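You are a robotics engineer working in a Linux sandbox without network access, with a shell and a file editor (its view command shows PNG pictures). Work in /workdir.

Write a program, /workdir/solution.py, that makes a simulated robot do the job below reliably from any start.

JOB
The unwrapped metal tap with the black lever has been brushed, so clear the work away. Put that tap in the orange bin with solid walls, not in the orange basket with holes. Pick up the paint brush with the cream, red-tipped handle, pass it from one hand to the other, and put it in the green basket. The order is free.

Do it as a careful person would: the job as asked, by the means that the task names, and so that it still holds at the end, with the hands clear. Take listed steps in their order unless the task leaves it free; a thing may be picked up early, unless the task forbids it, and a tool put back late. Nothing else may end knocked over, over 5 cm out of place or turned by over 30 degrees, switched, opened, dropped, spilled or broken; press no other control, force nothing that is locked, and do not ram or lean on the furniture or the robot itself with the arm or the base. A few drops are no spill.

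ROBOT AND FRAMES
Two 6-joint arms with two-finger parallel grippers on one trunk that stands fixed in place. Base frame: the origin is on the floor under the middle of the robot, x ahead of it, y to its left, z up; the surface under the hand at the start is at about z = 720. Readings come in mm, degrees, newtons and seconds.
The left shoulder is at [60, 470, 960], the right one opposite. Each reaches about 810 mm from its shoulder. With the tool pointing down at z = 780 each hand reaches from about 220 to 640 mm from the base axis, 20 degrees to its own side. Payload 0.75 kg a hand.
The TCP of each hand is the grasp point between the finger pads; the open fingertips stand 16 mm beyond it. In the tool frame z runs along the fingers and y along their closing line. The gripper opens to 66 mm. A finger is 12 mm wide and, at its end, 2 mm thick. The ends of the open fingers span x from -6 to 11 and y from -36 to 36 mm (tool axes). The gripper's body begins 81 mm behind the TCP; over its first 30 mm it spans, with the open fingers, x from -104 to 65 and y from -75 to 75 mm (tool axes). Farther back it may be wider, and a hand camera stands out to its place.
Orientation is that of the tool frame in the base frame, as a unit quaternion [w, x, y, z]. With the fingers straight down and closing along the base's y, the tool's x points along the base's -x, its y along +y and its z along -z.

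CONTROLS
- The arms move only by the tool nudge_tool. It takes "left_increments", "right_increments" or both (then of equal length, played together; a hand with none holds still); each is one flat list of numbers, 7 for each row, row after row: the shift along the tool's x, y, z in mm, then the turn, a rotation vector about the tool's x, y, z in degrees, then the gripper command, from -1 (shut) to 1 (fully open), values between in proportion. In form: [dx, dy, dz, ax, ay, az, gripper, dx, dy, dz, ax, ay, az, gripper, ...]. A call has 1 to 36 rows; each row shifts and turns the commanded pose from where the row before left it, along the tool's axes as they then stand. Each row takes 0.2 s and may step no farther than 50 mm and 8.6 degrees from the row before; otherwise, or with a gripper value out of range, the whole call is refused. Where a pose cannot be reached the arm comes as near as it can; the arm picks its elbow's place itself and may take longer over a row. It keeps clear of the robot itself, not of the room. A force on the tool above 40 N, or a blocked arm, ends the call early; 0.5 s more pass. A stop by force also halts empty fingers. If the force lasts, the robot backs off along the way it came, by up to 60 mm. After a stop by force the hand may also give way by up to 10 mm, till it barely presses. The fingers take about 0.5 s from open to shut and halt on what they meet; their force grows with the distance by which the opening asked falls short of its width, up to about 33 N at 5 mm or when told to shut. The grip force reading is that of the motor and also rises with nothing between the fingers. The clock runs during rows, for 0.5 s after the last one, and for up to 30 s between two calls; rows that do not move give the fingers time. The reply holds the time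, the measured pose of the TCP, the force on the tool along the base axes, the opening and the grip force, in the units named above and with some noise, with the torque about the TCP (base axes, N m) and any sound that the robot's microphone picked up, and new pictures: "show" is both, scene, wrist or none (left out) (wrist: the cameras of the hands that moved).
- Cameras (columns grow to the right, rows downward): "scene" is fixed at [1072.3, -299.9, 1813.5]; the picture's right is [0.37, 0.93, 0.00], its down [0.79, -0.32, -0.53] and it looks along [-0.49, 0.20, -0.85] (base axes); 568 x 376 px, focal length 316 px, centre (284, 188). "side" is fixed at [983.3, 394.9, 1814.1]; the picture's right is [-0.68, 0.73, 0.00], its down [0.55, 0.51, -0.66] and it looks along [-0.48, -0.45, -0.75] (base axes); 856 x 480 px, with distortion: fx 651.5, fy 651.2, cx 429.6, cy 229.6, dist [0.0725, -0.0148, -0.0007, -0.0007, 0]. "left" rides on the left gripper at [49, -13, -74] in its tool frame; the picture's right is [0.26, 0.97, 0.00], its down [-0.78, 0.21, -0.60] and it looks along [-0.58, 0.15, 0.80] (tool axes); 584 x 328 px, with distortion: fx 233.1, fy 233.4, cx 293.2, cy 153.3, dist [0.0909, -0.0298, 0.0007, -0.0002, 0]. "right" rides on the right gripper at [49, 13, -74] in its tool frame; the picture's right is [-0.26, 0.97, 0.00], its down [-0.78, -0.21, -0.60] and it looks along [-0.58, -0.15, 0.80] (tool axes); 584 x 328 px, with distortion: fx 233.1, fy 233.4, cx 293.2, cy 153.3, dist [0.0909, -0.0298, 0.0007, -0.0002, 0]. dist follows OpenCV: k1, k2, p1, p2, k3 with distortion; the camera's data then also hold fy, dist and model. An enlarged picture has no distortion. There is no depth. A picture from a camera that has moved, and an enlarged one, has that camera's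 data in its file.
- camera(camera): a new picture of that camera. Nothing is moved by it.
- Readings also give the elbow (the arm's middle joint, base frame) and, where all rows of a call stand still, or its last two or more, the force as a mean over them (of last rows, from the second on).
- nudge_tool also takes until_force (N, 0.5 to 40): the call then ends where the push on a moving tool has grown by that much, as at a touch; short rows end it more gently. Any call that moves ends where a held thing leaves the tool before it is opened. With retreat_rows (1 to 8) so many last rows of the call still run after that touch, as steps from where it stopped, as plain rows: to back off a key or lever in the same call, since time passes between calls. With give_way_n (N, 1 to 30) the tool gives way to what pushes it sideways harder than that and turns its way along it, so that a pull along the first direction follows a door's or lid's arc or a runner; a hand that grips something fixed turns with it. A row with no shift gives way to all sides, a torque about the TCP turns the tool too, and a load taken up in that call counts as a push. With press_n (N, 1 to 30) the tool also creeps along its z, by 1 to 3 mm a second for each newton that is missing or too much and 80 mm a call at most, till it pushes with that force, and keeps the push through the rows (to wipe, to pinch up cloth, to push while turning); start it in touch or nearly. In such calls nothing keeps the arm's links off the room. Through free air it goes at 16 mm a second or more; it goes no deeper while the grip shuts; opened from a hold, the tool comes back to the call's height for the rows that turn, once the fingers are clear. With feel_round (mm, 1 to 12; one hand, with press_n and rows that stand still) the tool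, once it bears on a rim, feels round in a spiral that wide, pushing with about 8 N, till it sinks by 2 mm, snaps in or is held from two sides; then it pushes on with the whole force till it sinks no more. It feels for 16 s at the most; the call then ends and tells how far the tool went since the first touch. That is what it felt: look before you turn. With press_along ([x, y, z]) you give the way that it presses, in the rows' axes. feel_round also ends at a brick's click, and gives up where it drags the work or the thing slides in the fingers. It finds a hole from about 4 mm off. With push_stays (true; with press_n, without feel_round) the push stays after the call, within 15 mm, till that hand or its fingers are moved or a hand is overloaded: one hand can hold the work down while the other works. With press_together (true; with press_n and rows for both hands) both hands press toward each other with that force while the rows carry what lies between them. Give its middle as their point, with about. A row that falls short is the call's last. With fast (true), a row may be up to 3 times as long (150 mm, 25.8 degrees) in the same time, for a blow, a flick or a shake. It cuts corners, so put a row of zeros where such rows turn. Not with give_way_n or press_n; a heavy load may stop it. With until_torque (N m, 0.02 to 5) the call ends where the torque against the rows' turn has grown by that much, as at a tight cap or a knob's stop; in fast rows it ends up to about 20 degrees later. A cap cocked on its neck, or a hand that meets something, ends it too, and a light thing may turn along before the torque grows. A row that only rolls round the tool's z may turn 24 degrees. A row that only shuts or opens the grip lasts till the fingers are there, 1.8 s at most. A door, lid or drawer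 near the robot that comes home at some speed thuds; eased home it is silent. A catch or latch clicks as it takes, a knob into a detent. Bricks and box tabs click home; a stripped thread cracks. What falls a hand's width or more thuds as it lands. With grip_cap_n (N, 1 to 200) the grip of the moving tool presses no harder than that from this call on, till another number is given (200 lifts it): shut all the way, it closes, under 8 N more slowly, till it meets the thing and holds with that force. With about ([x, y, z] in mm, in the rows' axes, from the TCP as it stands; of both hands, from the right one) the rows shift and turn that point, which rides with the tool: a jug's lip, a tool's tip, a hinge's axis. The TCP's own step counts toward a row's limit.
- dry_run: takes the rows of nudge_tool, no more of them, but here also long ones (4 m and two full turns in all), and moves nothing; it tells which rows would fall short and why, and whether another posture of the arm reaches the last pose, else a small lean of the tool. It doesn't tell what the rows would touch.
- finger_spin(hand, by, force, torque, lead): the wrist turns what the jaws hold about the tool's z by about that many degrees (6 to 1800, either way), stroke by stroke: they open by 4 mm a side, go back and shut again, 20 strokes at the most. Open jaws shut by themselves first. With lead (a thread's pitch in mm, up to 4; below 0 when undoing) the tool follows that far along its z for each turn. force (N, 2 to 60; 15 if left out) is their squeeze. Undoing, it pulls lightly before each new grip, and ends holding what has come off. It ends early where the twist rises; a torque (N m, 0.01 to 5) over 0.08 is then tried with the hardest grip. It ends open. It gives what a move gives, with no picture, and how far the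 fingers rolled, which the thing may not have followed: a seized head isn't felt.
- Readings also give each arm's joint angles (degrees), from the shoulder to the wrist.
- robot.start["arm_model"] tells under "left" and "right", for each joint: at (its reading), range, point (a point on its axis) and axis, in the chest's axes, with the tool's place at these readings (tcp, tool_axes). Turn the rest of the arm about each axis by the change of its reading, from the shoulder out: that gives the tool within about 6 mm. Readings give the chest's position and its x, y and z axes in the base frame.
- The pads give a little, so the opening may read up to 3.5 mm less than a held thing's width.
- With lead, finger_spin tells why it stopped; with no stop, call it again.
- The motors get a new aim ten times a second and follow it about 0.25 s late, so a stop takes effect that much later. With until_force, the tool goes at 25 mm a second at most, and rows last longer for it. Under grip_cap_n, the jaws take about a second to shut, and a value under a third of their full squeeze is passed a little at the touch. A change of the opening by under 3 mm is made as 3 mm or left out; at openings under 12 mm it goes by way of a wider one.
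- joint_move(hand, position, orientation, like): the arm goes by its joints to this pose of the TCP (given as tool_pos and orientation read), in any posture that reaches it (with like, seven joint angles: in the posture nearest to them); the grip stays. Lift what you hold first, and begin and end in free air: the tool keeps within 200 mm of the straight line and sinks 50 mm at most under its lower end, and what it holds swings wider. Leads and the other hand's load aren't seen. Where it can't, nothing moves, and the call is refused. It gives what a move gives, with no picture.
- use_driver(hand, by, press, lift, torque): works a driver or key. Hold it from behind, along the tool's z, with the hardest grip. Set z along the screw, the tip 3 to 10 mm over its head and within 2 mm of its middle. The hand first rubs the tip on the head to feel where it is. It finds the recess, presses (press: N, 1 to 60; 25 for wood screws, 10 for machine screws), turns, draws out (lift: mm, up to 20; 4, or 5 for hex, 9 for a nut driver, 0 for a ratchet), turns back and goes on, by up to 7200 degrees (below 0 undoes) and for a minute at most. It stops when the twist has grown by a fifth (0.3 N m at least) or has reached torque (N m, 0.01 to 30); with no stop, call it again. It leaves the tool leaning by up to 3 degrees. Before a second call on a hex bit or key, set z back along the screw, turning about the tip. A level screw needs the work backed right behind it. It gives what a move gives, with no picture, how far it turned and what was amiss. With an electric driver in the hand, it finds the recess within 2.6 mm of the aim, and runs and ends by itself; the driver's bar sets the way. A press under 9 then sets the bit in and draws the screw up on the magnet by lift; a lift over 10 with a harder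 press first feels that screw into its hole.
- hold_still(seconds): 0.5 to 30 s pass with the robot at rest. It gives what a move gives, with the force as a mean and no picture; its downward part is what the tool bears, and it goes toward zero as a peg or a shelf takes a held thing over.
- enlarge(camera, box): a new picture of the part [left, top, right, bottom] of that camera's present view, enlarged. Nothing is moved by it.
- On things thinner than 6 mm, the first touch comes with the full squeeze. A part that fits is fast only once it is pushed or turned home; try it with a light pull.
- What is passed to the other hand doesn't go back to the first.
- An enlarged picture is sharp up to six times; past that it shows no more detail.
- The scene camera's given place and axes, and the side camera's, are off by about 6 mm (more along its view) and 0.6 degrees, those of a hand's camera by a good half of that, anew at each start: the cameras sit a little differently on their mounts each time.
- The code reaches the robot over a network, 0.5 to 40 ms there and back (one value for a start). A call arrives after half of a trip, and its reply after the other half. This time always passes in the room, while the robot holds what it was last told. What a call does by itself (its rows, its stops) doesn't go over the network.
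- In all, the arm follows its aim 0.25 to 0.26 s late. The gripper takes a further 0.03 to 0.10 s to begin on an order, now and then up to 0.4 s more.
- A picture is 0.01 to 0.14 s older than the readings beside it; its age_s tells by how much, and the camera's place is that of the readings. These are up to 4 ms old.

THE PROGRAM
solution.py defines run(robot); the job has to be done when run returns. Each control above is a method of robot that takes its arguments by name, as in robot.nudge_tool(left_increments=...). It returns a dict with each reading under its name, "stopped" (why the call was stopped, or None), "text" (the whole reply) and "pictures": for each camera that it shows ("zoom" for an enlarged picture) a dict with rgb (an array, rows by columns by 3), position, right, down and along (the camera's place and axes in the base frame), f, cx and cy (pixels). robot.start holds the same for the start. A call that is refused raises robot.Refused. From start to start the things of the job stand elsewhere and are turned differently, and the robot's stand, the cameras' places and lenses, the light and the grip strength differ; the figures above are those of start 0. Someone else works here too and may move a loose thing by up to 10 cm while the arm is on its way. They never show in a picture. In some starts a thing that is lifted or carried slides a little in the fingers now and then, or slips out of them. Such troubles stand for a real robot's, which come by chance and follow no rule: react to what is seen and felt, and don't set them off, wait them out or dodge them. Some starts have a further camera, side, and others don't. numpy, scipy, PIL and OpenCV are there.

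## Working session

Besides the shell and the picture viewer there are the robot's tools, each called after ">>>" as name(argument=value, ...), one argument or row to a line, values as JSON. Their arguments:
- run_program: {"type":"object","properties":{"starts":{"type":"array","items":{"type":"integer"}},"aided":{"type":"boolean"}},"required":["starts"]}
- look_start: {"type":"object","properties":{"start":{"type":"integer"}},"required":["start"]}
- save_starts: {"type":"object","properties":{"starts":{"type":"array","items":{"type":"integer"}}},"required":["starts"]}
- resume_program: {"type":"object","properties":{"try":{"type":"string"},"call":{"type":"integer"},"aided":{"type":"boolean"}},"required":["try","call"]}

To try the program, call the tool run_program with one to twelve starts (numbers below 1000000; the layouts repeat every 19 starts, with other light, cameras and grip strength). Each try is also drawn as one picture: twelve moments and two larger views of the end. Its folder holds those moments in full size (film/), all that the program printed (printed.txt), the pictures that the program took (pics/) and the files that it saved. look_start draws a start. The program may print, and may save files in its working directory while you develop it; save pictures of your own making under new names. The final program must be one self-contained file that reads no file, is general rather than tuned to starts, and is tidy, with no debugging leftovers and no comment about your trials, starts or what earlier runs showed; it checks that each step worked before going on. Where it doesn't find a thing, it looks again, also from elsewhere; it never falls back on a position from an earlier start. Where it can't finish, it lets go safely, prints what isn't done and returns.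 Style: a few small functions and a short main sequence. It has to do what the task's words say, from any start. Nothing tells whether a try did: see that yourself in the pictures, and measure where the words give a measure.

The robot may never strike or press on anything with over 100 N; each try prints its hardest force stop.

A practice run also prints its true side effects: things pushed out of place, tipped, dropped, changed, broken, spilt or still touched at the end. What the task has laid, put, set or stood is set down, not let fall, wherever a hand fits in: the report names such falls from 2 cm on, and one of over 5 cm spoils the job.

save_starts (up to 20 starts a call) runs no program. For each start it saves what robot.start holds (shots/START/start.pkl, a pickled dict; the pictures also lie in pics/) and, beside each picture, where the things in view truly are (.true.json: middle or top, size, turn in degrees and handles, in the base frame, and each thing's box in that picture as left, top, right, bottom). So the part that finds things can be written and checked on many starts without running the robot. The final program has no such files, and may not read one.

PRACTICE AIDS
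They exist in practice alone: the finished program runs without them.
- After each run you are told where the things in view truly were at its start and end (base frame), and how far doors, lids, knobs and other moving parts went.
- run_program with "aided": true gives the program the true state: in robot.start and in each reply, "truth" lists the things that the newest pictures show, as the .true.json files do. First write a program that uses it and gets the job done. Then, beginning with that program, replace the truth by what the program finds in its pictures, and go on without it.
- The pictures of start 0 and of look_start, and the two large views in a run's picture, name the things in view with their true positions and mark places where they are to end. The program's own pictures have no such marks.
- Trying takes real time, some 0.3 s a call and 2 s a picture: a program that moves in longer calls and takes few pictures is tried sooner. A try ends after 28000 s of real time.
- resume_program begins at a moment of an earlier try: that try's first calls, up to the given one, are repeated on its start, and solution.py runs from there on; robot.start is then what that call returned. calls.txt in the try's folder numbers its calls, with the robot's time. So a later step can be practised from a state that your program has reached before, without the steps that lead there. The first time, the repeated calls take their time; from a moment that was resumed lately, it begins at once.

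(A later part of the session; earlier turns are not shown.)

```bash
cd /workdir; sed -n 260,760p tmp/final.py
```

```text
        hsv = cv2.cvtColor(cv2.GaussianBlur(self.rgb.astype(np.float32) + 10, (0, 0), 1.5), cv2.COLOR_RGB2HSV)
        return np.exp(-(angle(hsv[..., 0] - hue) / width) ** 4) * np.clip(hsv[..., 1] * 4 - 0.7, 0, 1)

    def project(self, shape, poses):
        """Columns, rows and normals of a shape's samples in the picture, one line for each pose."""
        turn = (self.axes @ turn_of(poses).as_matrix()).astype(np.float32)
        place = ((poses[:, :3] - self.eye) @ self.axes.T).astype(np.float32)
        shape = shape.astype(np.float32)
        point = [turn[:, i] @ shape[:, :3].T + place[:, i, None] for i in range(3)]
        along = [turn[:, i] @ shape[:, 3:6].T for i in range(3)]
        normal = [along[i - 2] * point[i - 1] - along[i - 1] * point[i - 2] for i in range(3)]
        outward = shape[:, 6] / np.sqrt(sum(n * n for n in normal) + 1e-6)
        x, y, z = (p + outward * n for p, n in zip(point, normal))
        scale = self.f / np.maximum(z, 1)
        return x * scale + self.cx, y * scale + self.cy, normal[0], normal[1]

    def edge_score(self, field, shape, poses):
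        u, v, nx, ny = self.project(shape, poses)
        found = cv2.remap(field, u, v, cv2.INTER_LINEAR)
        agreement = found[..., 0] * (nx * nx - ny * ny) + found[..., 1] * 2 * nx * ny
        return (agreement / (nx * nx + ny * ny + 1e-6)).mean(1)

    def tint_score(self, tint, spots, poses):
        if not spots:
            return 0
        spots = np.array(spots, float)
        u, v, _, _ = self.project(np.pad(spots[:, :3], ((0, 0), (0, 4))), poses)
        return cv2.remap(tint, u, v, cv2.INTER_LINEAR) @ spots[:, 3]


def peaks(rate, leeway, cell, count=6):
    """The few separate poses that rate highest on a grid."""
    ticks = [np.arange(-(far // step), far // step + 1) * step for far, step in zip(leeway, cell)]
    grid = np.stack(np.meshgrid(*ticks), -1).reshape(-1, 6)
    scores = np.concatenate([rate(grid[i:i + 1000]) for i in range(0, len(grid), 1000)])
    for _ in range(count):
        best = grid[scores.argmax()]
        scores[(abs(grid - best) < 2.5 * cell).all(1)] -= 10
        yield best


def climb(rate, q, spread, rounds=10, count=240):
    """The pose near q that rates highest, by drawing poses round the best of the draw before."""
    cloud = q + RNG.standard_normal((count, 6)) * spread
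    for _ in range(rounds):
        best = cloud[np.argsort(-rate(cloud))[:count // 6]]
        steps, q = best - q, best.mean(0)
        cloud = q + RNG.standard_normal((count, len(best))) @ steps / len(best) ** 0.5
    return q


def match(view, thing, guess, leeway):
    """Score and pose of the thing's best fit within a leeway (x, y, z, yaw, lean) of the guess."""
    if view is None:
        return 0.0, guess
    view, leeway = view.seen_from(guess), np.array([*leeway, leeway[-1]], float)
    away = np.linalg.norm(view.eye)
    pixels = thing.grain * view.f / away
    sharp, tint = view.edge_field(max(pixels / 10, 0.7)), view.tint(*thing.hue)
    rough, medium = (cv2.GaussianBlur(sharp, (0, 0), pixels * share) for share in (0.45, 0.2))
    cell = thing.grain * np.array([1, 1, 1.5 * away / max(thing.box), 110 / max(thing.box), 5, 5])
    spread = 0.6 * np.minimum(leeway, cell)
    along_sight = np.eye(6)
    along_sight[2, :3] = view.eye / max(view.eye[2], away / 3)

    def rater(field, shape):
        def rate(steps):
            poses, off = steps @ along_sight, abs(steps / leeway)
            doubt = 0.02 * (off[:, [2, 4, 5]] ** 2).sum(1) + np.maximum(off - 1.2, 0).sum(1)
            return view.edge_score(field, shape, poses) + view.tint_score(tint, thing.spots, poses) - doubt
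        return rate

    def refine(shape, q):
        q = climb(rater(sharp, shape), climb(rater(medium, shape), q, 0.7 * spread), 0.35 * spread)
        return rater(sharp, shape)(q[None])[0], shape, q

    fits = [refine(shape, climb(rater(rough, shape), q, spread))
            for shape in thing.shapes for q in peaks(rater(rough, shape[::3]), leeway, cell)]
    for _ in range(5):
        score, shape, q = max(fits, key=lambda fit: fit[0])
        fits.append(refine(shape, q + RNG.standard_normal(6) * spread * 0.4))
    return score, compose(guess, q @ along_sight)


def corners(thing, guess, leeway):
    """The corners of the room that the thing may take up."""
    half = np.array(thing.box if leeway[3] < 45 else (thing.box[0], *thing.box[::2])) + leeway[:3]
    signs = np.array([(x, y, z) for x in (-1, 1) for y in (-1, 1) for z in (-1, 1)])
    return guess[:3] + turn_of(guess).apply(signs * half)


def enlarged(robot, camera, box):
    return box and View(robot.enlarge(camera=camera, box=box)["pictures"]["zoom"])


def fixed_view(robot, camera, points):
    return enlarged(robot, camera, View(robot.start["pictures"][camera]).box_round(points))


# ------------------------------------------------------------------------------------ the arms

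class Arm:
    """One arm: pose is where it reads, aim where it was told to go, and load the grip that it holds."""

    def __init__(self, robot, side):
        self.robot, self.side, self.sign = robot, side, 1 if side == "left" else -1
        self.shoulder = np.array([60.0, 470.0 * self.sign, 960.0])
        self.home = pose((330, 380 * self.sign, TABLE + 360))
        self.opening, self.load, self.free_place = OPEN, None, None
        self.read(robot.start)
        self.aim = self.pose
        self.mount = View(robot.start["pictures"][side]).seen_from(self.pose)
        self.calibrate()

    def read(self, reply):
        """Take in the readings; a lost load or a stopped call is trouble."""
        turn = Rot.from_quat(np.roll(reply[f"{self.side}_orientation"], -1)) * FINGERS_DOWN
        self.pose = pose_of(reply[f"{self.side}_tool_pos"], turn)
        self.pose[3] = self.bearing(self.pose) + angle(self.pose[3] - self.bearing(self.pose))
        self.gap, self.push = reply[f"{self.side}_finger_gap"], reply[f"{self.side}_wrist_force"][2]
        if reply["stopped"]:
            self.aim = self.pose
        if self.load and self.gap < 5:
            name, self.load = self.load.thing.name, None
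            raise Trouble(f"the {name} has left the {self.side} hand")
        if reply["stopped"]:
            raise Trouble(reply["stopped"])

    def bearing(self, q):
        return np.degrees(np.arctan2(q[1] - self.shoulder[1], q[0] - self.shoulder[0]))

    def in_reach(self, q, length, hand=pose((0, 0, 0))):
        """The pose, leaning outward as far as it takes for a hand in it to have its wrist within reach."""
        wrist, more_lean = compose(hand, pose(200 * UP)), pose((0, 0, 0), 0, heading(self.bearing(q)) / 2)
        while distance(compose(q, wrist), self.shoulder) > length:
            q = q + more_lean
            if slant(q) > 50:
                raise Unseen(f"the place is beyond the {self.side} arm's reach")
        return q

    def in_range(self, q):
        """The pose with its yaw within the wrist's range, which is just under a full turn."""
        twist = self.aim[3] + angle(q[3] - self.aim[3]) - self.bearing(q)
        twist = np.clip(twist if abs(twist) < 185 else angle(twist), -172, 172)
        return pose(q, self.bearing(q) + twist, q[4:])

    def follow(self, way):
        rows = []
        for a, b in zip(way, way[1:]):
            back = (turn_of(a) * FINGERS_DOWN).inv()
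            turn = (back * turn_of(b) * FINGERS_DOWN).as_rotvec(degrees=True)
            rows += [*back.apply((b - a)[:3]).tolist(), *turn.tolist(), 2 * self.opening / OPEN - 1]
        reply = self.robot.nudge_tool(**{f"{self.side}_increments": rows})
        self.aim = way[-1]
        self.read(reply)

    def move(self, goal, step=30, length=BENT):
        goal = self.in_reach(self.in_range(goal), length)
        change = goal - self.aim
        count = int(max(distance(goal, self.aim) / step, (abs(change[3]) + slant(change)) / 7)) + 1
        way = np.linspace(self.aim, goal, count + 1)
        for first in range(0, count, 36):
            self.follow(way[first:first + 37])

    def creep(self, goal):
        self.move(goal, step=17, length=STRETCHED)

    def trim(self, goal):
        """Move by what is missing between the reading and the goal, which makes up for the joints' give."""
        self.creep(self.aim + difference(self.in_reach(goal, STRETCHED), self.pose))

    def feel_down(self, goal, margin):
        """Go down from the margin over the goal until something is touched, then ease off."""
        self.creep(above(goal, margin + 24))
        for height in (margin + 10, margin):
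            self.trim(above(goal, height))
        free = self.push
        while self.aim[2] > goal[2] - margin - 20:
            free, height = min(free, self.push), self.pose[2]
            self.creep(above(self.aim, -3))
            if self.push > free + 5 + (height - self.pose[2]):
                return self.creep(above(self.aim, 4))
        raise Trouble(f"the {self.side} hand met no ground")

    def lift_off(self):
        """Rise until the fingertips are just free, so that they drag nothing along as they open."""
        ground = self.pose[2]
        for _ in range(10):
            if self.pose[2] < ground + 2.5:
                self.creep(above(self.aim, 3))

    def settle(self):
        self.read(self.robot.hold_still(seconds=0.5))

    def set_fingers(self, opening):
        self.opening = float(opening)
        self.follow([self.aim] * 4)

    def close_on(self, grip):
        self.set_fingers(0)
        if abs(self.gap - grip.width) > 7:
            raise Trouble(f"the {self.side} fingers shut to {self.gap:.0f} mm, not on the {grip.thing.name}")
        self.load = grip

    def let_go(self):
        self.load = None
        self.set_fingers(min(self.gap + 22, OPEN))

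    def withdraw(self):
        """Leave the work: an empty hand opens, a level hand draws back, and the hand rises."""
        if not self.load and min(self.gap, self.opening) < 35:
            self.let_go()
        if slant(self.aim) > 60 and self.aim[2] < TABLE + 260:
            self.creep(compose(self.aim, pose(70 * UP)))
        if self.aim[2] < TABLE + 260:
            self.move(above(self.aim, TABLE + 280 - self.aim[2]), step=20)
        if not self.load and self.gap < OPEN - 3:
            self.set_fingers(OPEN)

    def park(self):
        """Go high and to the side, clear of the work and of the cameras' view."""
        if self.aim is not self.home:
            reply = self.robot.joint_move(
                hand=self.side, position=self.home[:3].tolist(), orientation=[0.0, 0.0, 1.0, 0.0],
                like=list(self.robot.start[f"{self.side}_joint angles"]))
            self.aim = self.home
            self.read(reply)

    def fit(self, thing, guess, leeway):
        """Score and pose of the thing in the hand's camera, with guess and pose seen from the hand."""
        view = enlarged(self.robot, self.side, self.mount.box_round(corners(thing, guess, leeway)))
        if view:
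            view.eye, view.axes = self.mount.eye, self.mount.axes
        return match(view, thing, guess, leeway)

    def calibrate(self):
        """Find the camera's true place on the hand from where it shows the fingers."""
        score, seen = self.fit(FINGERS, pose((0, 0, 0)), (12, 12, 14, 0.3, 0.3))
        if score > FINGERS.sure:
            self.mount.eye -= seen[:3]

    def rate(self, thing, guess, leeway):
        self.settle()
        score, seen = self.fit(thing, compose(inverse(self.pose), guess), leeway)
        return score, compose(self.pose, seen)

    def look(self, thing, guess, leeway):
        score, seen = self.rate(thing, guess, leeway)
        if score < thing.sure:
            raise Unseen(f"the {self.side} camera does not show the {thing.name}")
        return seen

    def levelled(self, seen):
        """A slight lean of a thing at rest is the hand's own: turn it away, about the hand."""
        if slant(seen) > 13:
            return seen
        return pose(self.pose[:3] + lean_of(seen).inv().apply((seen - self.pose)[:3]), seen[3])


# ------------------------------------------------------------------------------------- finding

def survey(arm, camera, thing, middle, leeway, lookout):
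    """Score and pose of the thing's best fit in one zone."""
    if camera != arm.side:
        return match(fixed_view(arm.robot, camera, corners(thing, middle, leeway)), thing, middle, leeway)
    if distance(lookout, arm.shoulder) > 660:
        return 0.0, middle
    arm.move(lookout)
    return arm.rate(thing, middle, leeway)


def hints(arm, thing):
    """Poses where the thing may be, zone by zone, from the fixed cameras and then from the hand's."""
    given = []
    cameras = [name for name in ("scene", "side", arm.side) if name in arm.robot.start["pictures"]]
    for zone in thing.zones:
        for camera in cameras:
            for _ in range(2):
                score, seen = survey(arm, camera, thing, *zone)
                if score < 0.85 * thing.sure or any(distance(seen, old) < 25 for old in given):
                    break
                given.append(seen)
                yield seen


def inspect(arm, thing, seen):
    """Look at the thing from its vantage, until it is seen where it was expected."""
    vantage = compose(thing.vantage, pose((0, -22 * arm.sign, 0)))
    leeway = (11 * thing.grain, 11 * thing.grain, 25, 25, 20)
    for _ in range(3):
        goal = compose(arm.in_reach(level(seen), BENT, vantage), vantage)
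        over_the_stock = TABLE + min(goal[0] - 340, 290)
        arm.move(above(goal, max(over_the_stock - goal[2], 0)))
        expected, seen = seen, arm.levelled(arm.look(thing, level(seen), leeway))
        if distance(seen, expected) < 30:
            break
    return seen


def find(arm, thing):
    for _ in range(2):
        for hint in hints(arm, thing):
            try:
                return inspect(arm, thing, hint)
            except Unseen:
                stand_clear([arm])
    raise Stuck(f"the {thing.name} is nowhere to be seen within reach")


class Container:
    """The bin or the basket: found by the empty hand, then watched by the scene camera."""

    def __init__(self, arm, thing):
        self.robot, self.thing, self.pose = arm.robot, thing, find(arm, thing)
        self.content = None     # what was brought here, and its pose seen from the container
        leeway = (45, 45, 5, 8, 2)
        view = fixed_view(self.robot, "scene", corners(thing, self.pose, leeway))
        self.score, self.watched = match(view, thing, self.pose, leeway)
        if self.score > 0.7 * thing.sure:
            wrist_error = pose(arm.pose, angle(self.watched[3] - self.pose[3]))
            self.pose[:2] = compose(wrist_error, self.pose - pose(arm.pose))[:2]

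    def check_place(self):
        """If the container has left its place, follow it and begin the step again."""
        leeway = (110, 110, 3, 35, 1)
        view = fixed_view(self.robot, "scene", corners(self.thing, self.watched, leeway))
        score_here, _ = match(view, self.thing, self.watched, (8, 8, 3, 2, 1))
        if score_here > 0.7 * self.score:
            return
        score, seen = match(view, self.thing, self.watched, leeway)
        if score > max(score_here + 0.15, 0.65 * self.score):
            self.pose, self.watched = self.pose + difference(seen, self.watched) * [1, 1, 0, 1, 0, 0], seen
            raise Trouble(f"the {self.thing.name} has been moved")

    def holds(self, thing, seen):
        """Whether both ends of the thing are within the rim and below it."""
        seen = compose(inverse(self.pose), seen)
        ends = np.array([compose(seen, pose((share * thing.box[0], 0, 0))) for share in (-0.8, 0.8)])
        return (abs(ends[:, :2]) < self.thing.box[:2]).all() and (ends[:, 2] < 0).all()

    def locate(self, arm, thing):
        """The thing's pose; once it has been brought here, this is the first place to look."""
        if self.content:
            try:
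                return inspect(arm, self.content[0], compose(self.pose, self.content[1]))
            except Unseen:
                stand_clear([arm])
        return find(arm, thing)


# ------------------------------------------------------------------------------------ handling

def stand_clear(arms):
    for arm in sorted(arms, key=lambda arm: arm.load is not None):
        arm.withdraw()
    for arm in arms:
        if not arm.load:
            arm.park()


def empty_hands(arms):
    """Set down on the table whatever is still held."""
    for arm in arms:
        if arm.load:
            arm.move(above(arm.free_place, 260))
            arm.feel_down(arm.free_place, 24)
            arm.let_go()
    stand_clear(arms)


def pick(arm, grip, seen):
    for _ in range(3):
        arm.creep(above(compose(seen, grip.hand), 52))
        expected, seen = seen, arm.levelled(arm.look(grip.thing, seen, (22, 22, 14, 12, 12)))
        if distance(seen, expected) < 12:
            break
    arm.opening, arm.free_place = grip.width + 24, compose(seen, grip.hand)
    arm.feel_down(arm.free_place, 10)
    arm.close_on(grip)
    arm.creep(above(arm.aim, 90))


def pass_brush(giver, taker):
    """The giver holds the brush upright by its ferrule; the taker comes from the other side to its neck."""
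    if taker.load:
        return
    if not giver.load:
        pick(giver, FERRULE, find(giver, BRUSH))
        giver.move(pose((400, -120, TABLE + 150), 90))
    giver.move(pose((400, -90, TABLE + 190), 90, (0, 90)))
    brush = giver.look(BRUSH, compose(giver.pose, inverse(FERRULE.hand)), (30, 10, 15, 12, 28))
    brush = compose(brush, pose((0, 0, 0), 0, (0, 180)))
    taker.move(pose((400, 130, TABLE + 290), -90))
    taker.move(compose(brush, NECK.hand + pose((20, 0, 95))))
    meet(taker, brush)
    taker.free_place = pose((380, -80, TABLE + 16), -90)
    taker.close_on(NECK)
    giver.let_go()
    taker.settle()


def meet(arm, brush):
    """Bring the open fingers round the neck of the offered brush, looking after each step."""
    def sight(guess, leeway):
        return compose(guess, level(compose(inverse(guess), arm.look(HANDLE, guess, leeway))))

    brush = sight(brush, (60, 70, 45, 20, 24))
    for standoff in (35, -4, -4, -4, -4, -4):
        arm.trim(compose(brush, above(NECK.hand, standoff)))
        brush = sight(brush, (20, 20, 15, 10, 15))
        miss = abs(compose(inverse(brush), arm.pose) - above(NECK.hand, -4))[:3]
        if (miss < (7, 4, 3)).all():
            break
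    if (miss > (14, 10, 6)).any():
        raise Trouble("the hands did not meet at the brush")


def lower_tap(arm, target):
    """Carry the tap over the bin's low lip and down onto what lies in the bin."""
    goal = compose(target.pose, pose((-72, 4, -95), 0, (25, 0)))
    if arm.aim[2] < TABLE + 200:
        arm.move(pose((430, goal[1], max(arm.aim[2], TABLE + 140)), goal[3]))
    arm.move(compose(target.pose, pose((-250, 0, 60), 0, (25, 0))))
    arm.move(above(goal, 130))
    target.check_place()
    target.content = TAP_ON_STOCK, pose((-44, 0, -104))
    arm.feel_down(goal, 27)


def lower_brush(arm, target):
    """Carry the brush over the basket and down, level, onto the middle of its floor."""
    if arm.aim[2] < TABLE + 200:
        arm.withdraw()
    arm.move(above(target.pose, 110))
    target.check_place()
    spot = pose((6, 0, -98), 180)
    target.content = BRUSH, spot
    brush = arm.look(HANDLE, compose(arm.pose, inverse(NECK.hand)), (35, 8, 20, 8, 28))
    arm.feel_down(compose(compose(target.pose, spot), compose(inverse(brush), arm.pose)), 21)
    arm.lift_off()


def stow(arm, grip, target, lower):
    """Take the thing and set it down in the container, until it is seen lying there."""
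    for _ in range(3):
        if not arm.load:
            seen = target.locate(arm, grip.thing)
            if target.holds(grip.thing, seen):
                return target.check_place()
            target.content = None
            pick(arm, grip, seen)
        lower(arm, target)
        arm.let_go()
        arm.withdraw()
    raise Trouble(f"the {grip.thing.name} is not yet seen in the {target.thing.name}")


# ------------------------------------------------------------------------------------- the job

def attempt(arms, step, *details):
    """Do a step; after trouble, get clear and begin it again, every third time with a new grip."""
    for number in range(8):
        try:
            stand_clear(arms)
            if number in (3, 6):
                empty_hands(arms)
            return step(*details)
        except (Trouble, arms[0].robot.Refused) as trouble:
            print(f"Trouble: {trouble}")
    raise Stuck("it went wrong each time")


def clear_tap(left, right):
    target = attempt([left, right], Container, right, BIN)
    attempt([left, right], stow, right, NUT, target, lower_tap)


def clear_brush(left, right):
    target = attempt([left, right], Container, left, BASKET)
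    attempt([left, right], pass_brush, right, left)
    attempt([left, right], stow, left, NECK, target, lower_brush)


def come_to_rest(*arms):
    attempt(arms, empty_hands, arms)


def run(robot):
    arms = Arm(robot, "left"), Arm(robot, "right")
    for part, words in ((clear_tap, "the tap is in the orange bin"),
                        (come_to_rest, "the hands are empty and clear"),
                        (clear_brush, "the brush is passed over and in the green basket"),
                        (come_to_rest, "the hands are empty and clear")):
        try:
            part(*arms)
        except Stuck as reason:
            print(f"NOT DONE: {words} ({reason})")
```

```bash
cd /workdir; ls runs | tail -12; cat tmp/devtail.py; cat tmp/dev_inj.py; cat tmp/logs.py
```

```text
011_start72
011_start73
011_start74
011_start75
012_start76
012_start77
012_start78
012_start79
012_start80
012_start81
012_start82
012_start83


# ---- dev logging
import pickle, time
np.set_printoptions(precision=1,suppress=True,linewidth=200)
_LOG=open('log.txt','w'); _M=[]
def log(*a): print(*a,file=_LOG,flush=True)
_match=match
def match(view,thing,guess,leeway):
    t=time.process_time(); s,q=_match(view,thing,guess,leeway)
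    log('  M%d'%len(_M),thing.name,'%.2f'%s,q,'d',difference(q,guess),'%.1fs'%(time.process_time()-t),'f',view and int(view.f),leeway)
    _M.append((view and {k:copy(v) for k,v in vars(view).items()},vars(thing),guess,leeway,s,q)); return s,q
_read=Arm.read
def _r(s,o):
    try: _read(s,o)
    finally:
        log(s.side[0],'t',o['time_s'],s.pose,'F',np.array(o[s.side+'_wrist_force']),'gap',s.gap,'q',np.array(o[s.side+'_joint angles'])[3:],o['stopped'] or '',[v for k,v in o.items() if 'sound' in k] or '')
Arm.read=_r
_move=Arm.move
def _m(s,g,*a,**k): log(' >',g); return _move(s,g,*a,**k)
Arm.move=_m
_run=run
def run(robot):
    try: _run(robot)
    finally: pickle.dump(_M,open('data.pkl','wb'))

# dev only: open the fingers behind the program's back at one stage
_STAGES=STAGES
_run2=run
class _Wrap:
    def __init__(s,r):
        s.r=r; s.stage=_STAGES[int(abs(r.start['pictures']['scene']['position'][0])*10)%len(_STAGES)]; s.done=False; print('INJECT',s.stage)
    def __getattr__(s,n): return getattr(s.r,n)
_follow=Arm.follow
def _f(a,way):
    w=a.robot
    if a.load and not w.done:
        test={'tap_lift':lambda q:a.load is NUT and q[2]>800,'tap_high':lambda q:a.load is NUT and q[2]>900,'tap_sack':lambda q:a.load is NUT and q[0]>545,
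              'tap_bin':lambda q:a.load is NUT and q[0]>670,
              'br_lift':lambda q:a.load is FERRULE and q[2]>840,'br_up':lambda q:a.load is FERRULE and slant(q)>80,
              'br_after':lambda q:a.load is NECK and q[2]>950,'br_mid':lambda q:a.load is NECK and slant(q)<50,'br_over':lambda q:a.load is NECK and slant(q)<5}[w.stage]
        k=next((i for i,q in enumerate(way) if i and test(q)),None)
        if k:
            _follow(a,way[:k+1]); w.done=True; log('INJECT',w.stage)
            w.r.nudge_tool(**{a.side+'_increments':[0,0,0,0,0,0,2*(a.gap+12)/66-1]*5})
            return _follow(a,[way[k]]*3+list(way[k:k+30]))
    return _follow(a,way)
Arm.follow=_f
def run(robot): _run2(_Wrap(robot))
import re,glob,numpy as np
def rows(pat):
    out=[]
    for f in sorted(glob.glob(pat)):
        for l in open(f):
            m=re.match(r'([rl]) t (\S+) \[(.*?)\] F \[(.*?)\] gap (\S+) q \[(.*?)\](.*)',l)
            if m: out.append((f,m[1],float(m[2]),np.array(m[3].split(),float),np.array(m[4].split(),float),float(m[5]),np.array(m[6].split(),float),m[7].strip()))
    return out
```

```bash
cd /workdir/runs; ls 012_start76; for s in 76 79; do echo == $s; cat 012_start$s/printed.txt; grep -n INJECT 012_start$s/log.txt; done; n=$(grep -n INJECT 012_start76/log.txt | cut -d: -f1); sed -n "$((n-3)),$((n+70))p" 012_start76/log.txt | cut -c1-170
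```

```text
calls.txt
data.pkl
film
film.png
log.txt
pics
printed.txt
solution.py
== 76
INJECT br_up
Trouble: the brush has left the right hand
NOT DONE: the brush is passed over and in the green basket (the brush is nowhere to be seen within reach)
140:INJECT br_up
== 79
INJECT br_mid
Trouble: the brush has left the left hand
Trouble: the place is beyond the left arm's reach
Trouble: the place is beyond the left arm's reach
Trouble: the place is beyond the left arm's reach
Trouble: the place is beyond the left arm's reach
Trouble: the place is beyond the left arm's reach
Trouble: the place is beyond the left arm's reach
Trouble: the place is beyond the left arm's reach
NOT DONE: the brush is passed over and in the green basket (it went wrong each time)
Trouble: the place is beyond the left arm's reach
Trouble: the place is beyond the left arm's reach
Trouble: the place is beyond the left arm's reach
Trouble: the place is beyond the left arm's reach
Trouble: the place is beyond the left arm's reach
Trouble: the place is beyond the left arm's reach
Trouble: the place is beyond the left arm's reach
Trouble: the place is beyond the left arm's reach
NOT DONE: the hands are empty and clear (it went wrong each time)
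168:INJECT br_mid
r t 100.1 [ 393.2 -124.7  845.4   89.8   -2.2   -2.3] F [-1.5 -0.7 -8.2] gap 34.3 q [ 80.6   0.   67.9 -43.8]  
 > [400. -90. 910.  90.   0.  90.]
r t 103.1 [398.7 -91.5 903.4  90.4  -0.8  82.1] F [2.2 1.4 5.3] gap 34.2 q [ 111.9  108.7   68.1 -147. ]  
INJECT br_up
r t 106.5 [397.9 -91.4 905.3  89.4   0.1  88.9] F [-4.4 -1.4  6.7] gap 0.0 q [ 112.2  113.9   74.9 -151.2]  
r t 107.8 [397.5 -91.4 905.1  89.3  -0.   89.1] F [-4.3 -2.8  5.7] gap 22.0 q [ 112.2  113.9   75.1 -151.2]  
 > [ 400. -160.  910.   90.   -0.   90.]
r t 109.3 [ 398.8 -158.1  893.1   87.7    0.1   88.9] F [ 10.9   4.6 -11.9] gap 22.0 q [ 117.8  106.1   80.9 -153. ]  
 > [ 400. -160. 1000.   90.    0.   90.]
r t 110.8 [ 399.2 -159.3  981.4   88.1   -0.2   89.2] F [  6.7   2.4 -10. ] gap 22.0 q [ 118.7  103.4   78.1 -139.9]  
r t 112.4 [ 398.9 -159.3  981.3   88.    -0.4   89.1] F [ 2.8  2.5 -8. ] gap 65.7 q [ 118.7  103.3   78.1 -139.6]  
r t 115.1 [ 331.  -379.1 1068.     0.2   -2.1   -0.3] F [ 3.3  0.  -6.2] gap 65.7 q [102.2   0.4  92.4  18. ]  
  M18 brush 0.52 [ 524.2 -182.4  725.2   88.6    2.    -3.3] d [119.2 -82.4  -0.8  88.6   2.   -3.3] 0.8s f 843 (155, 125, 15, 180, 8)
  M19 brush 0.46 [ 551.8 -203.1  727.1  -90.9   -2.     1.4] d [ 146.8 -103.1    1.1  -90.9   -2.     1.4] 1.1s f 1147 (155, 125, 15, 180, 8)
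 > [ 290. -100.  990.    0.    0.    0.]
r t 119.6 [ 288.7 -106.   986.1    0.1   -0.5   -0.6] F [ -7.6 -14.   -3.8] gap 65.7 q [83.9  0.2 81.7 57.6]  
r t 120.6 [ 288.7 -104.3  985.7    0.1   -0.5   -0.6] F [ -7.5 -14.3  -3.2] gap 65.7 q [83.6  0.2 81.7 57.7]  
  M20 brush 0.63 [ 271.2  -50.1 -254.7   98.    -7.     2.2] d [152.9 -56.8   4.   98.1  -7.5   1.6] 0.9s f 271 (155, 125, 15, 180, 8)
 > [528.4 -99.5 908.4 -81.9  13.5   8.5]
r t 125.1 [ 523.6 -101.5  899.5  -81.5   12.8    8. ] F [-18.6 -14.9  -2.6] gap 65.7 q [ 58.1  -1.9  64.9 121. ]  
r t 126.1 [ 524.7 -100.9  899.1  -81.5   12.9    8.3] F [-20.7 -15.2  -3.1] gap 65.7 q [ 57.7  -1.9  65.  121. ]  
  M21 brush 0.48 [  69.6  -20.5 -166.7  165.4    3.2  -37.8] d [ -8.6  -4.3  -3.5 -14.2  -3.1 -23.8] 0.5s f 302 (66, 66, 25, 25, 20)
 > [ 528.4  -99.5 1000.   -81.9   13.9    8.8]
r t 128.1 [ 527.5 -100.2  964.6  -81.9   17.8   11.9] F [ 9.2  7.5 -3.2] gap 65.7 q [ 57.7  -2.1  65.2 121.4]  
r t 130.2 [ 334.1 -378.  1072.2   -0.2   -1.1   -0.5] F [12.2  5.6  4.4] gap 65.7 q [101.3  -0.1  92.4  18.7]  
 > [ 290. -100.  990.    0.    0.    0.]
r t 132.7 [ 289.1 -106.3  985.    -0.1   -0.6   -1. ] F [ -8.9 -13.   -2. ] gap 65.7 q [83.7  0.  81.9 57.9]  
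r t 133.7 [ 288.5 -105.2  984.7   -0.1   -0.6   -1. ] F [ -8.  -13.7  -3.1] gap 65.7 q [83.6  0.  81.9 58. ]  
  M22 brush 0.63 [ 271.9  -74.1 -254.2   99.9   -5.7    3.8] d [152.9 -84.2   3.2  99.8  -6.3   2.8] 1.2s f 270 (155, 125, 15, 180, 8)
 > [ 532.6 -120.9  912.6  -80.2   11.3    6.5]
r t 138.2 [ 529.  -123.7  905.1  -79.6   11.     6.4] F [-17.9 -13.8   0. ] gap 65.7 q [ 57.5  -1.6  68.6 116.9]  
r t 139.2 [ 530.3 -123.2  905.2  -79.6   11.1    6.5] F [-19.8 -14.9  -1.8] gap 65.7 q [ 57.1  -1.5  68.6 116.9]  
  M23 brush 0.43 [ 131.6  -35.6 -147.4  170.5   12.6  -16.5] d [ 53.2 -15.   22.6  -8.9   8.2  -4.4] 0.5s f 312 (66, 66, 25, 25, 20)
 > [ 532.6 -120.9 1000.   -80.2   12.1    7.1]
r t 141.3 [ 532.3 -122.7  966.2  -80.3   16.    10. ] F [-0.3 -0.2 -8.6] gap 65.7 q [ 57.4  -1.6  68.4 117.4]  
r t 143.3 [ 334.  -377.7 1073.    -0.3   -0.9   -0.5] F [13.1  4.9  5.5] gap 65.7 q [101.2  -0.2  92.4  19. ]  
  M24 brush 0.51 [ 522.8 -211.2  725.2   88.6    5.5   -2.4] d [117.8 108.8  -0.8  88.6   5.5  -2.4] 1.1s f 721 (155, 125, 15, 180, 8)
  M25 brush 0.48 [ 539.  -298.4  727.6  -95.     5.5    0.6] d [134.   21.6   1.6 -95.    5.5   0.6] 1.3s f 1275 (155, 125, 15, 180, 8)
 > [ 290. -320.  990.    0.    0.    0.]
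r t 147.1 [ 290.1 -320.9  988.6    0.1   -0.7   -0.6] F [6.2 2.2 5.1] gap 65.7 q [118.5  -0.1  76.   32.9]  
r t 148.1 [ 289.6 -320.6  988.     0.2   -0.6   -0.6] F [6.4 2.8 5.4] gap 65.7 q [118.7  -0.1  75.8  33. ]  
  M26 brush 0.65 [ 263.   -19.1 -262.1 -102.7   -0.2    0.5] d [ 144.9  -21.9   -1.3 -102.4   -0.7   -0.1] 1.2s f 276 (155, 125, 15, 180, 8)
 > [ 511.3 -414.7  891.3   77.5    0.     0. ]
r t 152.2 [ 506.7 -414.1  885.9   77.2   -0.8   -0.2] F [-16.6  -2.2  -1.4] gap 65.7 q [ 89.5  -0.1  66.7 -70.1]  
r t 153.3 [ 507.8 -414.   885.9   77.4   -0.8   -0.2] F [-16.1  -1.2  -1.4] gap 65.7 q [ 89.2  -0.2  66.8 -70.2]  
  M27 brush 0.51 [ 138.6  -22.7 -164.1  176.8  -18.1   22.3] d [ 57.6   4.6  -2.5  -3.3 -18.4  23. ] 0.5s f 324 (66, 66, 25, 25, 20)
 > [ 511.3 -414.7 1000.    77.5    0.     0. ]
r t 155.5 [ 509.5 -414.   975.4   77.4   -2.8   -0.5] F [ 0.3  0.4 -8.4] gap 65.7 q [ 76.3  -0.2  84.9 -70.3]  
r t 157.4 [ 334.5 -378.7 1072.4    0.2   -1.3   -0.5] F [12.9  3.   4.5] gap 65.7 q [101.1  -0.1  92.7  18.2]  
 > [ 290. -320.  990.    0.    0.    0.]
r t 158.7 [ 289.3 -322.1  987.4    0.1   -0.9   -0.7] F [6.7 2.6 4.7] gap 65.7 q [118.8  -0.1  76.   32.7]  
r t 159.7 [ 288.6 -321.7  986.4    0.2   -0.9   -0.7] F [7.7 3.8 4.7] gap 65.7 q [119.   -0.1  75.8  32.8]  
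  M28 brush 0.63 [ 263.8  -11.9 -256.3  103.8   -2.1    5.4] d [143.3 -16.2   2.2 104.   -3.    4.7] 1.0s f 276 (155, 125, 15, 180, 8)
  M29 brush 0.47 [530.9  38.  725.   91.6   1.8  -3.1] d [125.9 -82.   -1.   91.6   1.8  -3.1] 0.9s f 985 (155, 125, 15, 180, 8)
  M30 brush 0.42 [385.1 206.2 729.   82.5  -0.8   0.9] d [-19.9  86.2   3.   82.5  -0.8   0.9] 0.9s f 1201 (155, 125, 15, 180, 8)
 > [290. 120. 990.   0.   0.   0.]
r t 166.1 [289.6 114.6 978.2  -0.2  11.8  29.9] F [ -7.4 -21.1  -3.7] gap 65.7 q [58.8  0.1 53.5 68.6]  
r t 167.1 [289.5 115.8 978.   -0.1  11.9  30. ] F [ -8.5 -23.3  -4.6] gap 65.7 q [58.5  0.  53.5 68.7]  
  M31 brush 0.51 [ 184.9  -18.5 -343.4   79.1  -21.9  -34.3] d [ 121.3  109.1 -105.6   79.   -10.1   -4.3] 1.0s f 292 (155, 125, 15, 180, 8)
  M32 brush 0.52 [368.4 398.1 722.3 -82.5   9.6  -4.8] d [-36.6  58.1  -3.7 -82.5   9.6  -4.8] 1.0s f 1122 (155, 125, 15, 180, 8)
  M33 brush 0.38 [382.8 264.7 725.2 -83.9   1.1  -1.7] d [-22.2 -75.3  -0.8 -83.9   1.1  -1.7] 1.0s f 1365 (155, 125, 15, 180, 8)
  M34 brush 0.65 [560.    4.3 762.3 104.7  28.6  -9.5] d [100.  104.3 -13.7 104.7  28.6  -9.5] 1.1s f 697 (170, 125, 60, 180, 24)
 > [489.   19.  932.1 -75.3  23.9  22.7]
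r t 174.6 [485.   17.1 921.  -74.9  22.9  21.7] F [-16.8 -17.6  -1. ] gap 65.7 q [ 57.   -4.3  49.2 126.6]  
r t 175.6 [485.8  17.7 921.7 -75.1  23.   21.8] F [-10.5 -11.1   0.3] gap 65.7 q [ 56.7  -4.4  49.2 126.8]  
  M35 brush 0.42 [ 101.1  -18.3 -136.1  161.1    0.8  -27.4] d [ 25.9  -7.   23.1 -18.7 -14.3   0.5] 0.6s f 274 (66, 66, 25, 25, 20)
 > [ 489.    19.  1000.   -75.3   23.9   22.7]
r t 177.6 [488.1  18.8 962.  -75.   25.7  24.8] F [ 8.4  9.7 -4.5] gap 65.7 q [ 56.9  -4.6  48.5 126.7]  
r t 179.7 [ 334.3 -378.1 1072.4   -0.1   -1.    -0.3] F [12.2  5.3  4.1] gap 65.7 q [101.3   0.   92.3  18.6]  
  M36 brush 0.66 [540.3  39.  738.4 114.6  28.8 -24.1] d [ 80.3 139.  -37.6 114.6  28.8 -24.1] 1.0s f 697 (170, 125, 60, 180, 24)
 > [459.7  49.6 904.2 -65.4  22.6  24. ]
r t 184.7 [456.8  44.6 893.5 -65.1  21.5  22.9] F [-12.4 -18.1   0.8] gap 65.7 q [ 58.   -4.9  46.  120.9]  
r t 185.7 [457.5  45.4 893.  -65.1  21.5  22.9] F [-12.2 -19.6   0.4] gap 65.7 q [ 57.6  -4.9  46.  121. ]  
  M37 brush 0.34 [ 133.8  -28.3 -131.8  147.3   -1.7  -51.1] d [ 60.3 -18.9  27.3 -32.5 -13.4 -21.9] 0.7s f 280 (66, 66, 25, 25, 20)
```

```bash
cd /workdir/runs; n=$(grep -n INJECT 012_start79/log.txt | cut -d: -f1); sed -n "$((n-14)),$((n+20))p" 012_start79/log.txt | cut -c1-190
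```

```text
r t 131.0 [398.3 -93.8 902.8  89.    0.5  89.2] F [-4.8 -3.1  5.2] gap 56.2 q [ 112.4  114.    75.5 -151.6]  
l t 132.0 [410.6 -63.8 965.5 -96.1  -1.4 -88. ] F [-9.7  8.7  3.4] gap 16.6 q [  84.3  116.2   55.2 -138.2]  
 > [ 400. -160.  910.   90.   -0.   90.]
r t 133.5 [ 398.3 -161.9  891.7   87.6    0.4   88.9] F [  9.9   4.  -10. ] gap 56.2 q [ 118.3  105.9   81.4 -153.5]  
 > [ 400. -160. 1000.   90.    0.   90.]
r t 135.1 [ 398.6 -162.1  979.9   88.1   -0.2   89.2] F [ 2.3  1.4 -9.1] gap 56.2 q [ 119.2  103.4   78.4 -140.3]  
r t 136.4 [ 398.6 -162.2  980.    87.8   -0.1   89.1] F [-1.7  0.9 -8.7] gap 66.0 q [ 119.2  103.4   78.3 -140. ]  
 > [414.1   5.6 976.6 -96.3  -1.1 -89.1]
l t 137.9 [415.6   4.2 950.2 -94.4  -1.3 -87.2] F [ 13.4 -11.1  -3.3] gap 16.6 q [  96.4  114.2   62.5 -141.8]  
 > [ 414.1    5.6 1000.   -96.3   -1.1  -89.1]
l t 138.8 [413.8   4.9 972.6 -94.5  -1.5 -87.4] F [ 6.7 -4.3 -8.6] gap 16.6 q [  96.5  112.7   61.7 -138.8]  
r t 141.6 [ 331.1 -379.7 1068.7    0.2   -2.1   -0.3] F [ 3.3  0.8 -4. ] gap 66.0 q [102.    0.3  92.7  18. ]  
 > [353.8 176.5 939.  -89.9   0.    0. ]
l t 143.5 [383.4  93.1 945.  -91.7  -2.2 -43.2] F [ 0.   0.4 -9.3] gap 16.6 q [101.1  50.6  47.9 -86.2]  
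INJECT br_mid
l t 147.9 [352.9 178.  933.4 -89.8  -0.6   0.2] F [-10.5  12.5  -4.1] gap 0.0 q [ 95.2   0.2  70.8 -45.2]  
l t 149.2 [353.  178.2 933.7 -89.8  -0.8   0.6] F [-6.6  8.  -0.8] gap 22.0 q [ 94.8   0.   71.3 -45.1]  
 > [ 353.8  176.5 1000.   -89.9    0.     0. ]
l t 150.5 [353.3 177.3 980.3 -90.   -2.    1.9] F [-0.8  1.2 -8.3] gap 22.0 q [ 87.2   0.   81.7 -45.1]  
l t 152.1 [354.  177.8 981.9 -90.   -1.9   2. ] F [ 0.4  0.7 -8.1] gap 65.8 q [ 86.9  -0.2  82.1 -45.1]  
l t 153.6 [ 333.9  377.3 1073.4   -0.6   -1.     0.3] F [13.6 -4.9  4.2] gap 65.8 q [101.    0.1  92.6  18. ]  
  M21 brush 0.49 [427.4  -7.8 726.  177.4  -2.   -5.6] d [ 22.4  92.2   0.  177.4  -2.   -5.6] 0.9s f 788 (155, 125, 15, 180, 8)
  M22 brush 0.41 [ 280.9  -10.1  724.8 -102.8   -1.2    1.4] d [-124.1   89.9   -1.2 -102.8   -1.2    1.4] 0.9s f 1362 (155, 125, 15, 180, 8)
 > [ 290. -100.  990.    0.    0.    0.]
l t 159.3 [289.3 -96.  978.4   0.   10.1 -25. ] F [-8.8 23.9 -6.7] gap 65.8 q [58.   0.2 60.2 67.8]  
l t 160.3 [290.  -96.8 978.4   0.   10.2 -25.1] F [-9.6 25.  -7.5] gap 65.8 q [57.8  0.1 60.2 67.8]  
  M23 brush 0.68 [ 208.2   14.5 -314.2   97.5  -17.7   26. ] d [138.3 -93.5 -68.4  97.5  -7.6   0.9] 1.0s f 301 (155, 125, 15, 180, 8)
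 > [471.8 -65.4 851.8 -84.1  20.8 -28.8]
l t 164.7 [465.7 -60.6 838.9 -84.1  20.2 -28.1] F [-16.2  19.7   3.5] gap 65.8 q [ 57.8   1.8  36.4 -33.1]  
l t 165.7 [465.9 -60.9 838.8 -84.2  20.3 -28.1] F [-17.1  20.1   3. ] gap 65.8 q [ 57.8   1.9  36.3 -33.1]  
  M24 brush 0.77 [  94.2   44.1 -217.4 -179.2  -28.7  -42.4] d [ 19.4  22.4 -30.7   0.6   1.2 -25. ] 0.7s f 445 (66, 66, 25, 25, 20)
 > [501.5 -77.8 881.5 -90.   28.2 -38.2]
l t 167.6 [496.4 -72.7 862.6 -90.   26.6 -36.3] F [-14.4  15.6   1.5] gap 65.8 q [ 57.5   4.8  26.4 -42.9]  
l t 168.6 [496.9 -73.6 864.3 -90.2  27.  -36.7] F [-8.3  8.6  1.2] gap 65.8 q [ 57.5   5.   25.8 -43.2]  
  M25 brush 0.64 [  86.   -15.6 -279.3 -168.8  -27.5  -52.4] d [ 51.4  -6.1 -48.9  11.    9.1 -25.3] 0.5s f 508 (66, 66, 25, 25, 20)
```

```bash
cd /workdir/runs; for d in 009_* 010_* 011_* 012_*; do [ -f $d/log.txt ] || continue; echo -n "$d: "; grep -E "^  M" $d/log.txt | grep -E "\((155, 125|100, 110|130, 160)" | head -5 | awk '{ if ($2=="orange"||$2=="green") printf "%s %s | ", $3, $4; else printf "%s %s | ", $2, $3}'; echo; done
```

```text
009_start59: 
009_start60: 
009_start61: 
009_start62: 
009_start63: 
009_start64: 
009_start65: 
009_start66: 
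010_start62: bin 1.12 | tap 0.47 | basket 0.96 | brush 1.24 | 
010_start63: bin 1.12 | tap 0.59 | basket 1.27 | brush 1.38 | 
010_start65: bin 1.25 | tap 0.46 | basket 1.03 | brush 1.24 | 
010_start67: bin 1.01 | bin 1.02 | bin 0.52 | bin 1.41 | tap 0.49 | 
011_start68: bin 1.33 | tap 0.61 | basket 1.26 | brush 1.35 | 
011_start69: bin 1.46 | tap 0.56 | basket 1.29 | brush 1.25 | 
011_start70: bin 1.42 | tap 0.62 | basket 1.17 | brush 1.36 | 
011_start71: bin 1.37 | tap 0.62 | basket 1.06 | brush 1.33 | 
011_start72: bin 1.29 | tap 0.61 | tap 0.34 | tap 0.38 | tap 0.38 | 
011_start73: bin 1.39 | tap 0.58 | basket 1.06 | brush 1.32 | 
011_start74: bin 1.34 | tap 0.44 | tap 0.43 | tap 0.38 | tap 0.39 | 
011_start75: bin 0.98 | bin 0.98 | bin 0.78 | bin 1.38 | tap 0.46 | 
012_start76: bin 1.35 | tap 0.60 | basket 1.09 | brush 1.32 | brush 0.52 | 
012_start77: bin 1.40 | tap 0.64 | tap 0.56 | basket 1.19 | brush 1.36 | 
012_start78: bin 1.26 | tap 0.63 | tap 0.63 | tap 0.67 | tap 0.58 | 
012_start79: bin 1.39 | tap 0.55 | basket 1.12 | brush 1.31 | brush 0.49 | 
012_start80: bin 1.31 | tap 0.59 | tap 0.60 | basket 1.17 | brush 1.21 | 
012_start81: bin 1.38 | tap 0.57 | basket 1.22 | brush 1.15 | brush 1.35 | 
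012_start82: bin 1.42 | tap 0.63 | basket 1.25 | brush 1.34 | brush 1.36 | 
012_start83: bin 1.13 | tap 0.53 | tap 0.31 | tap 0.31 | tap 0.37 | 
```

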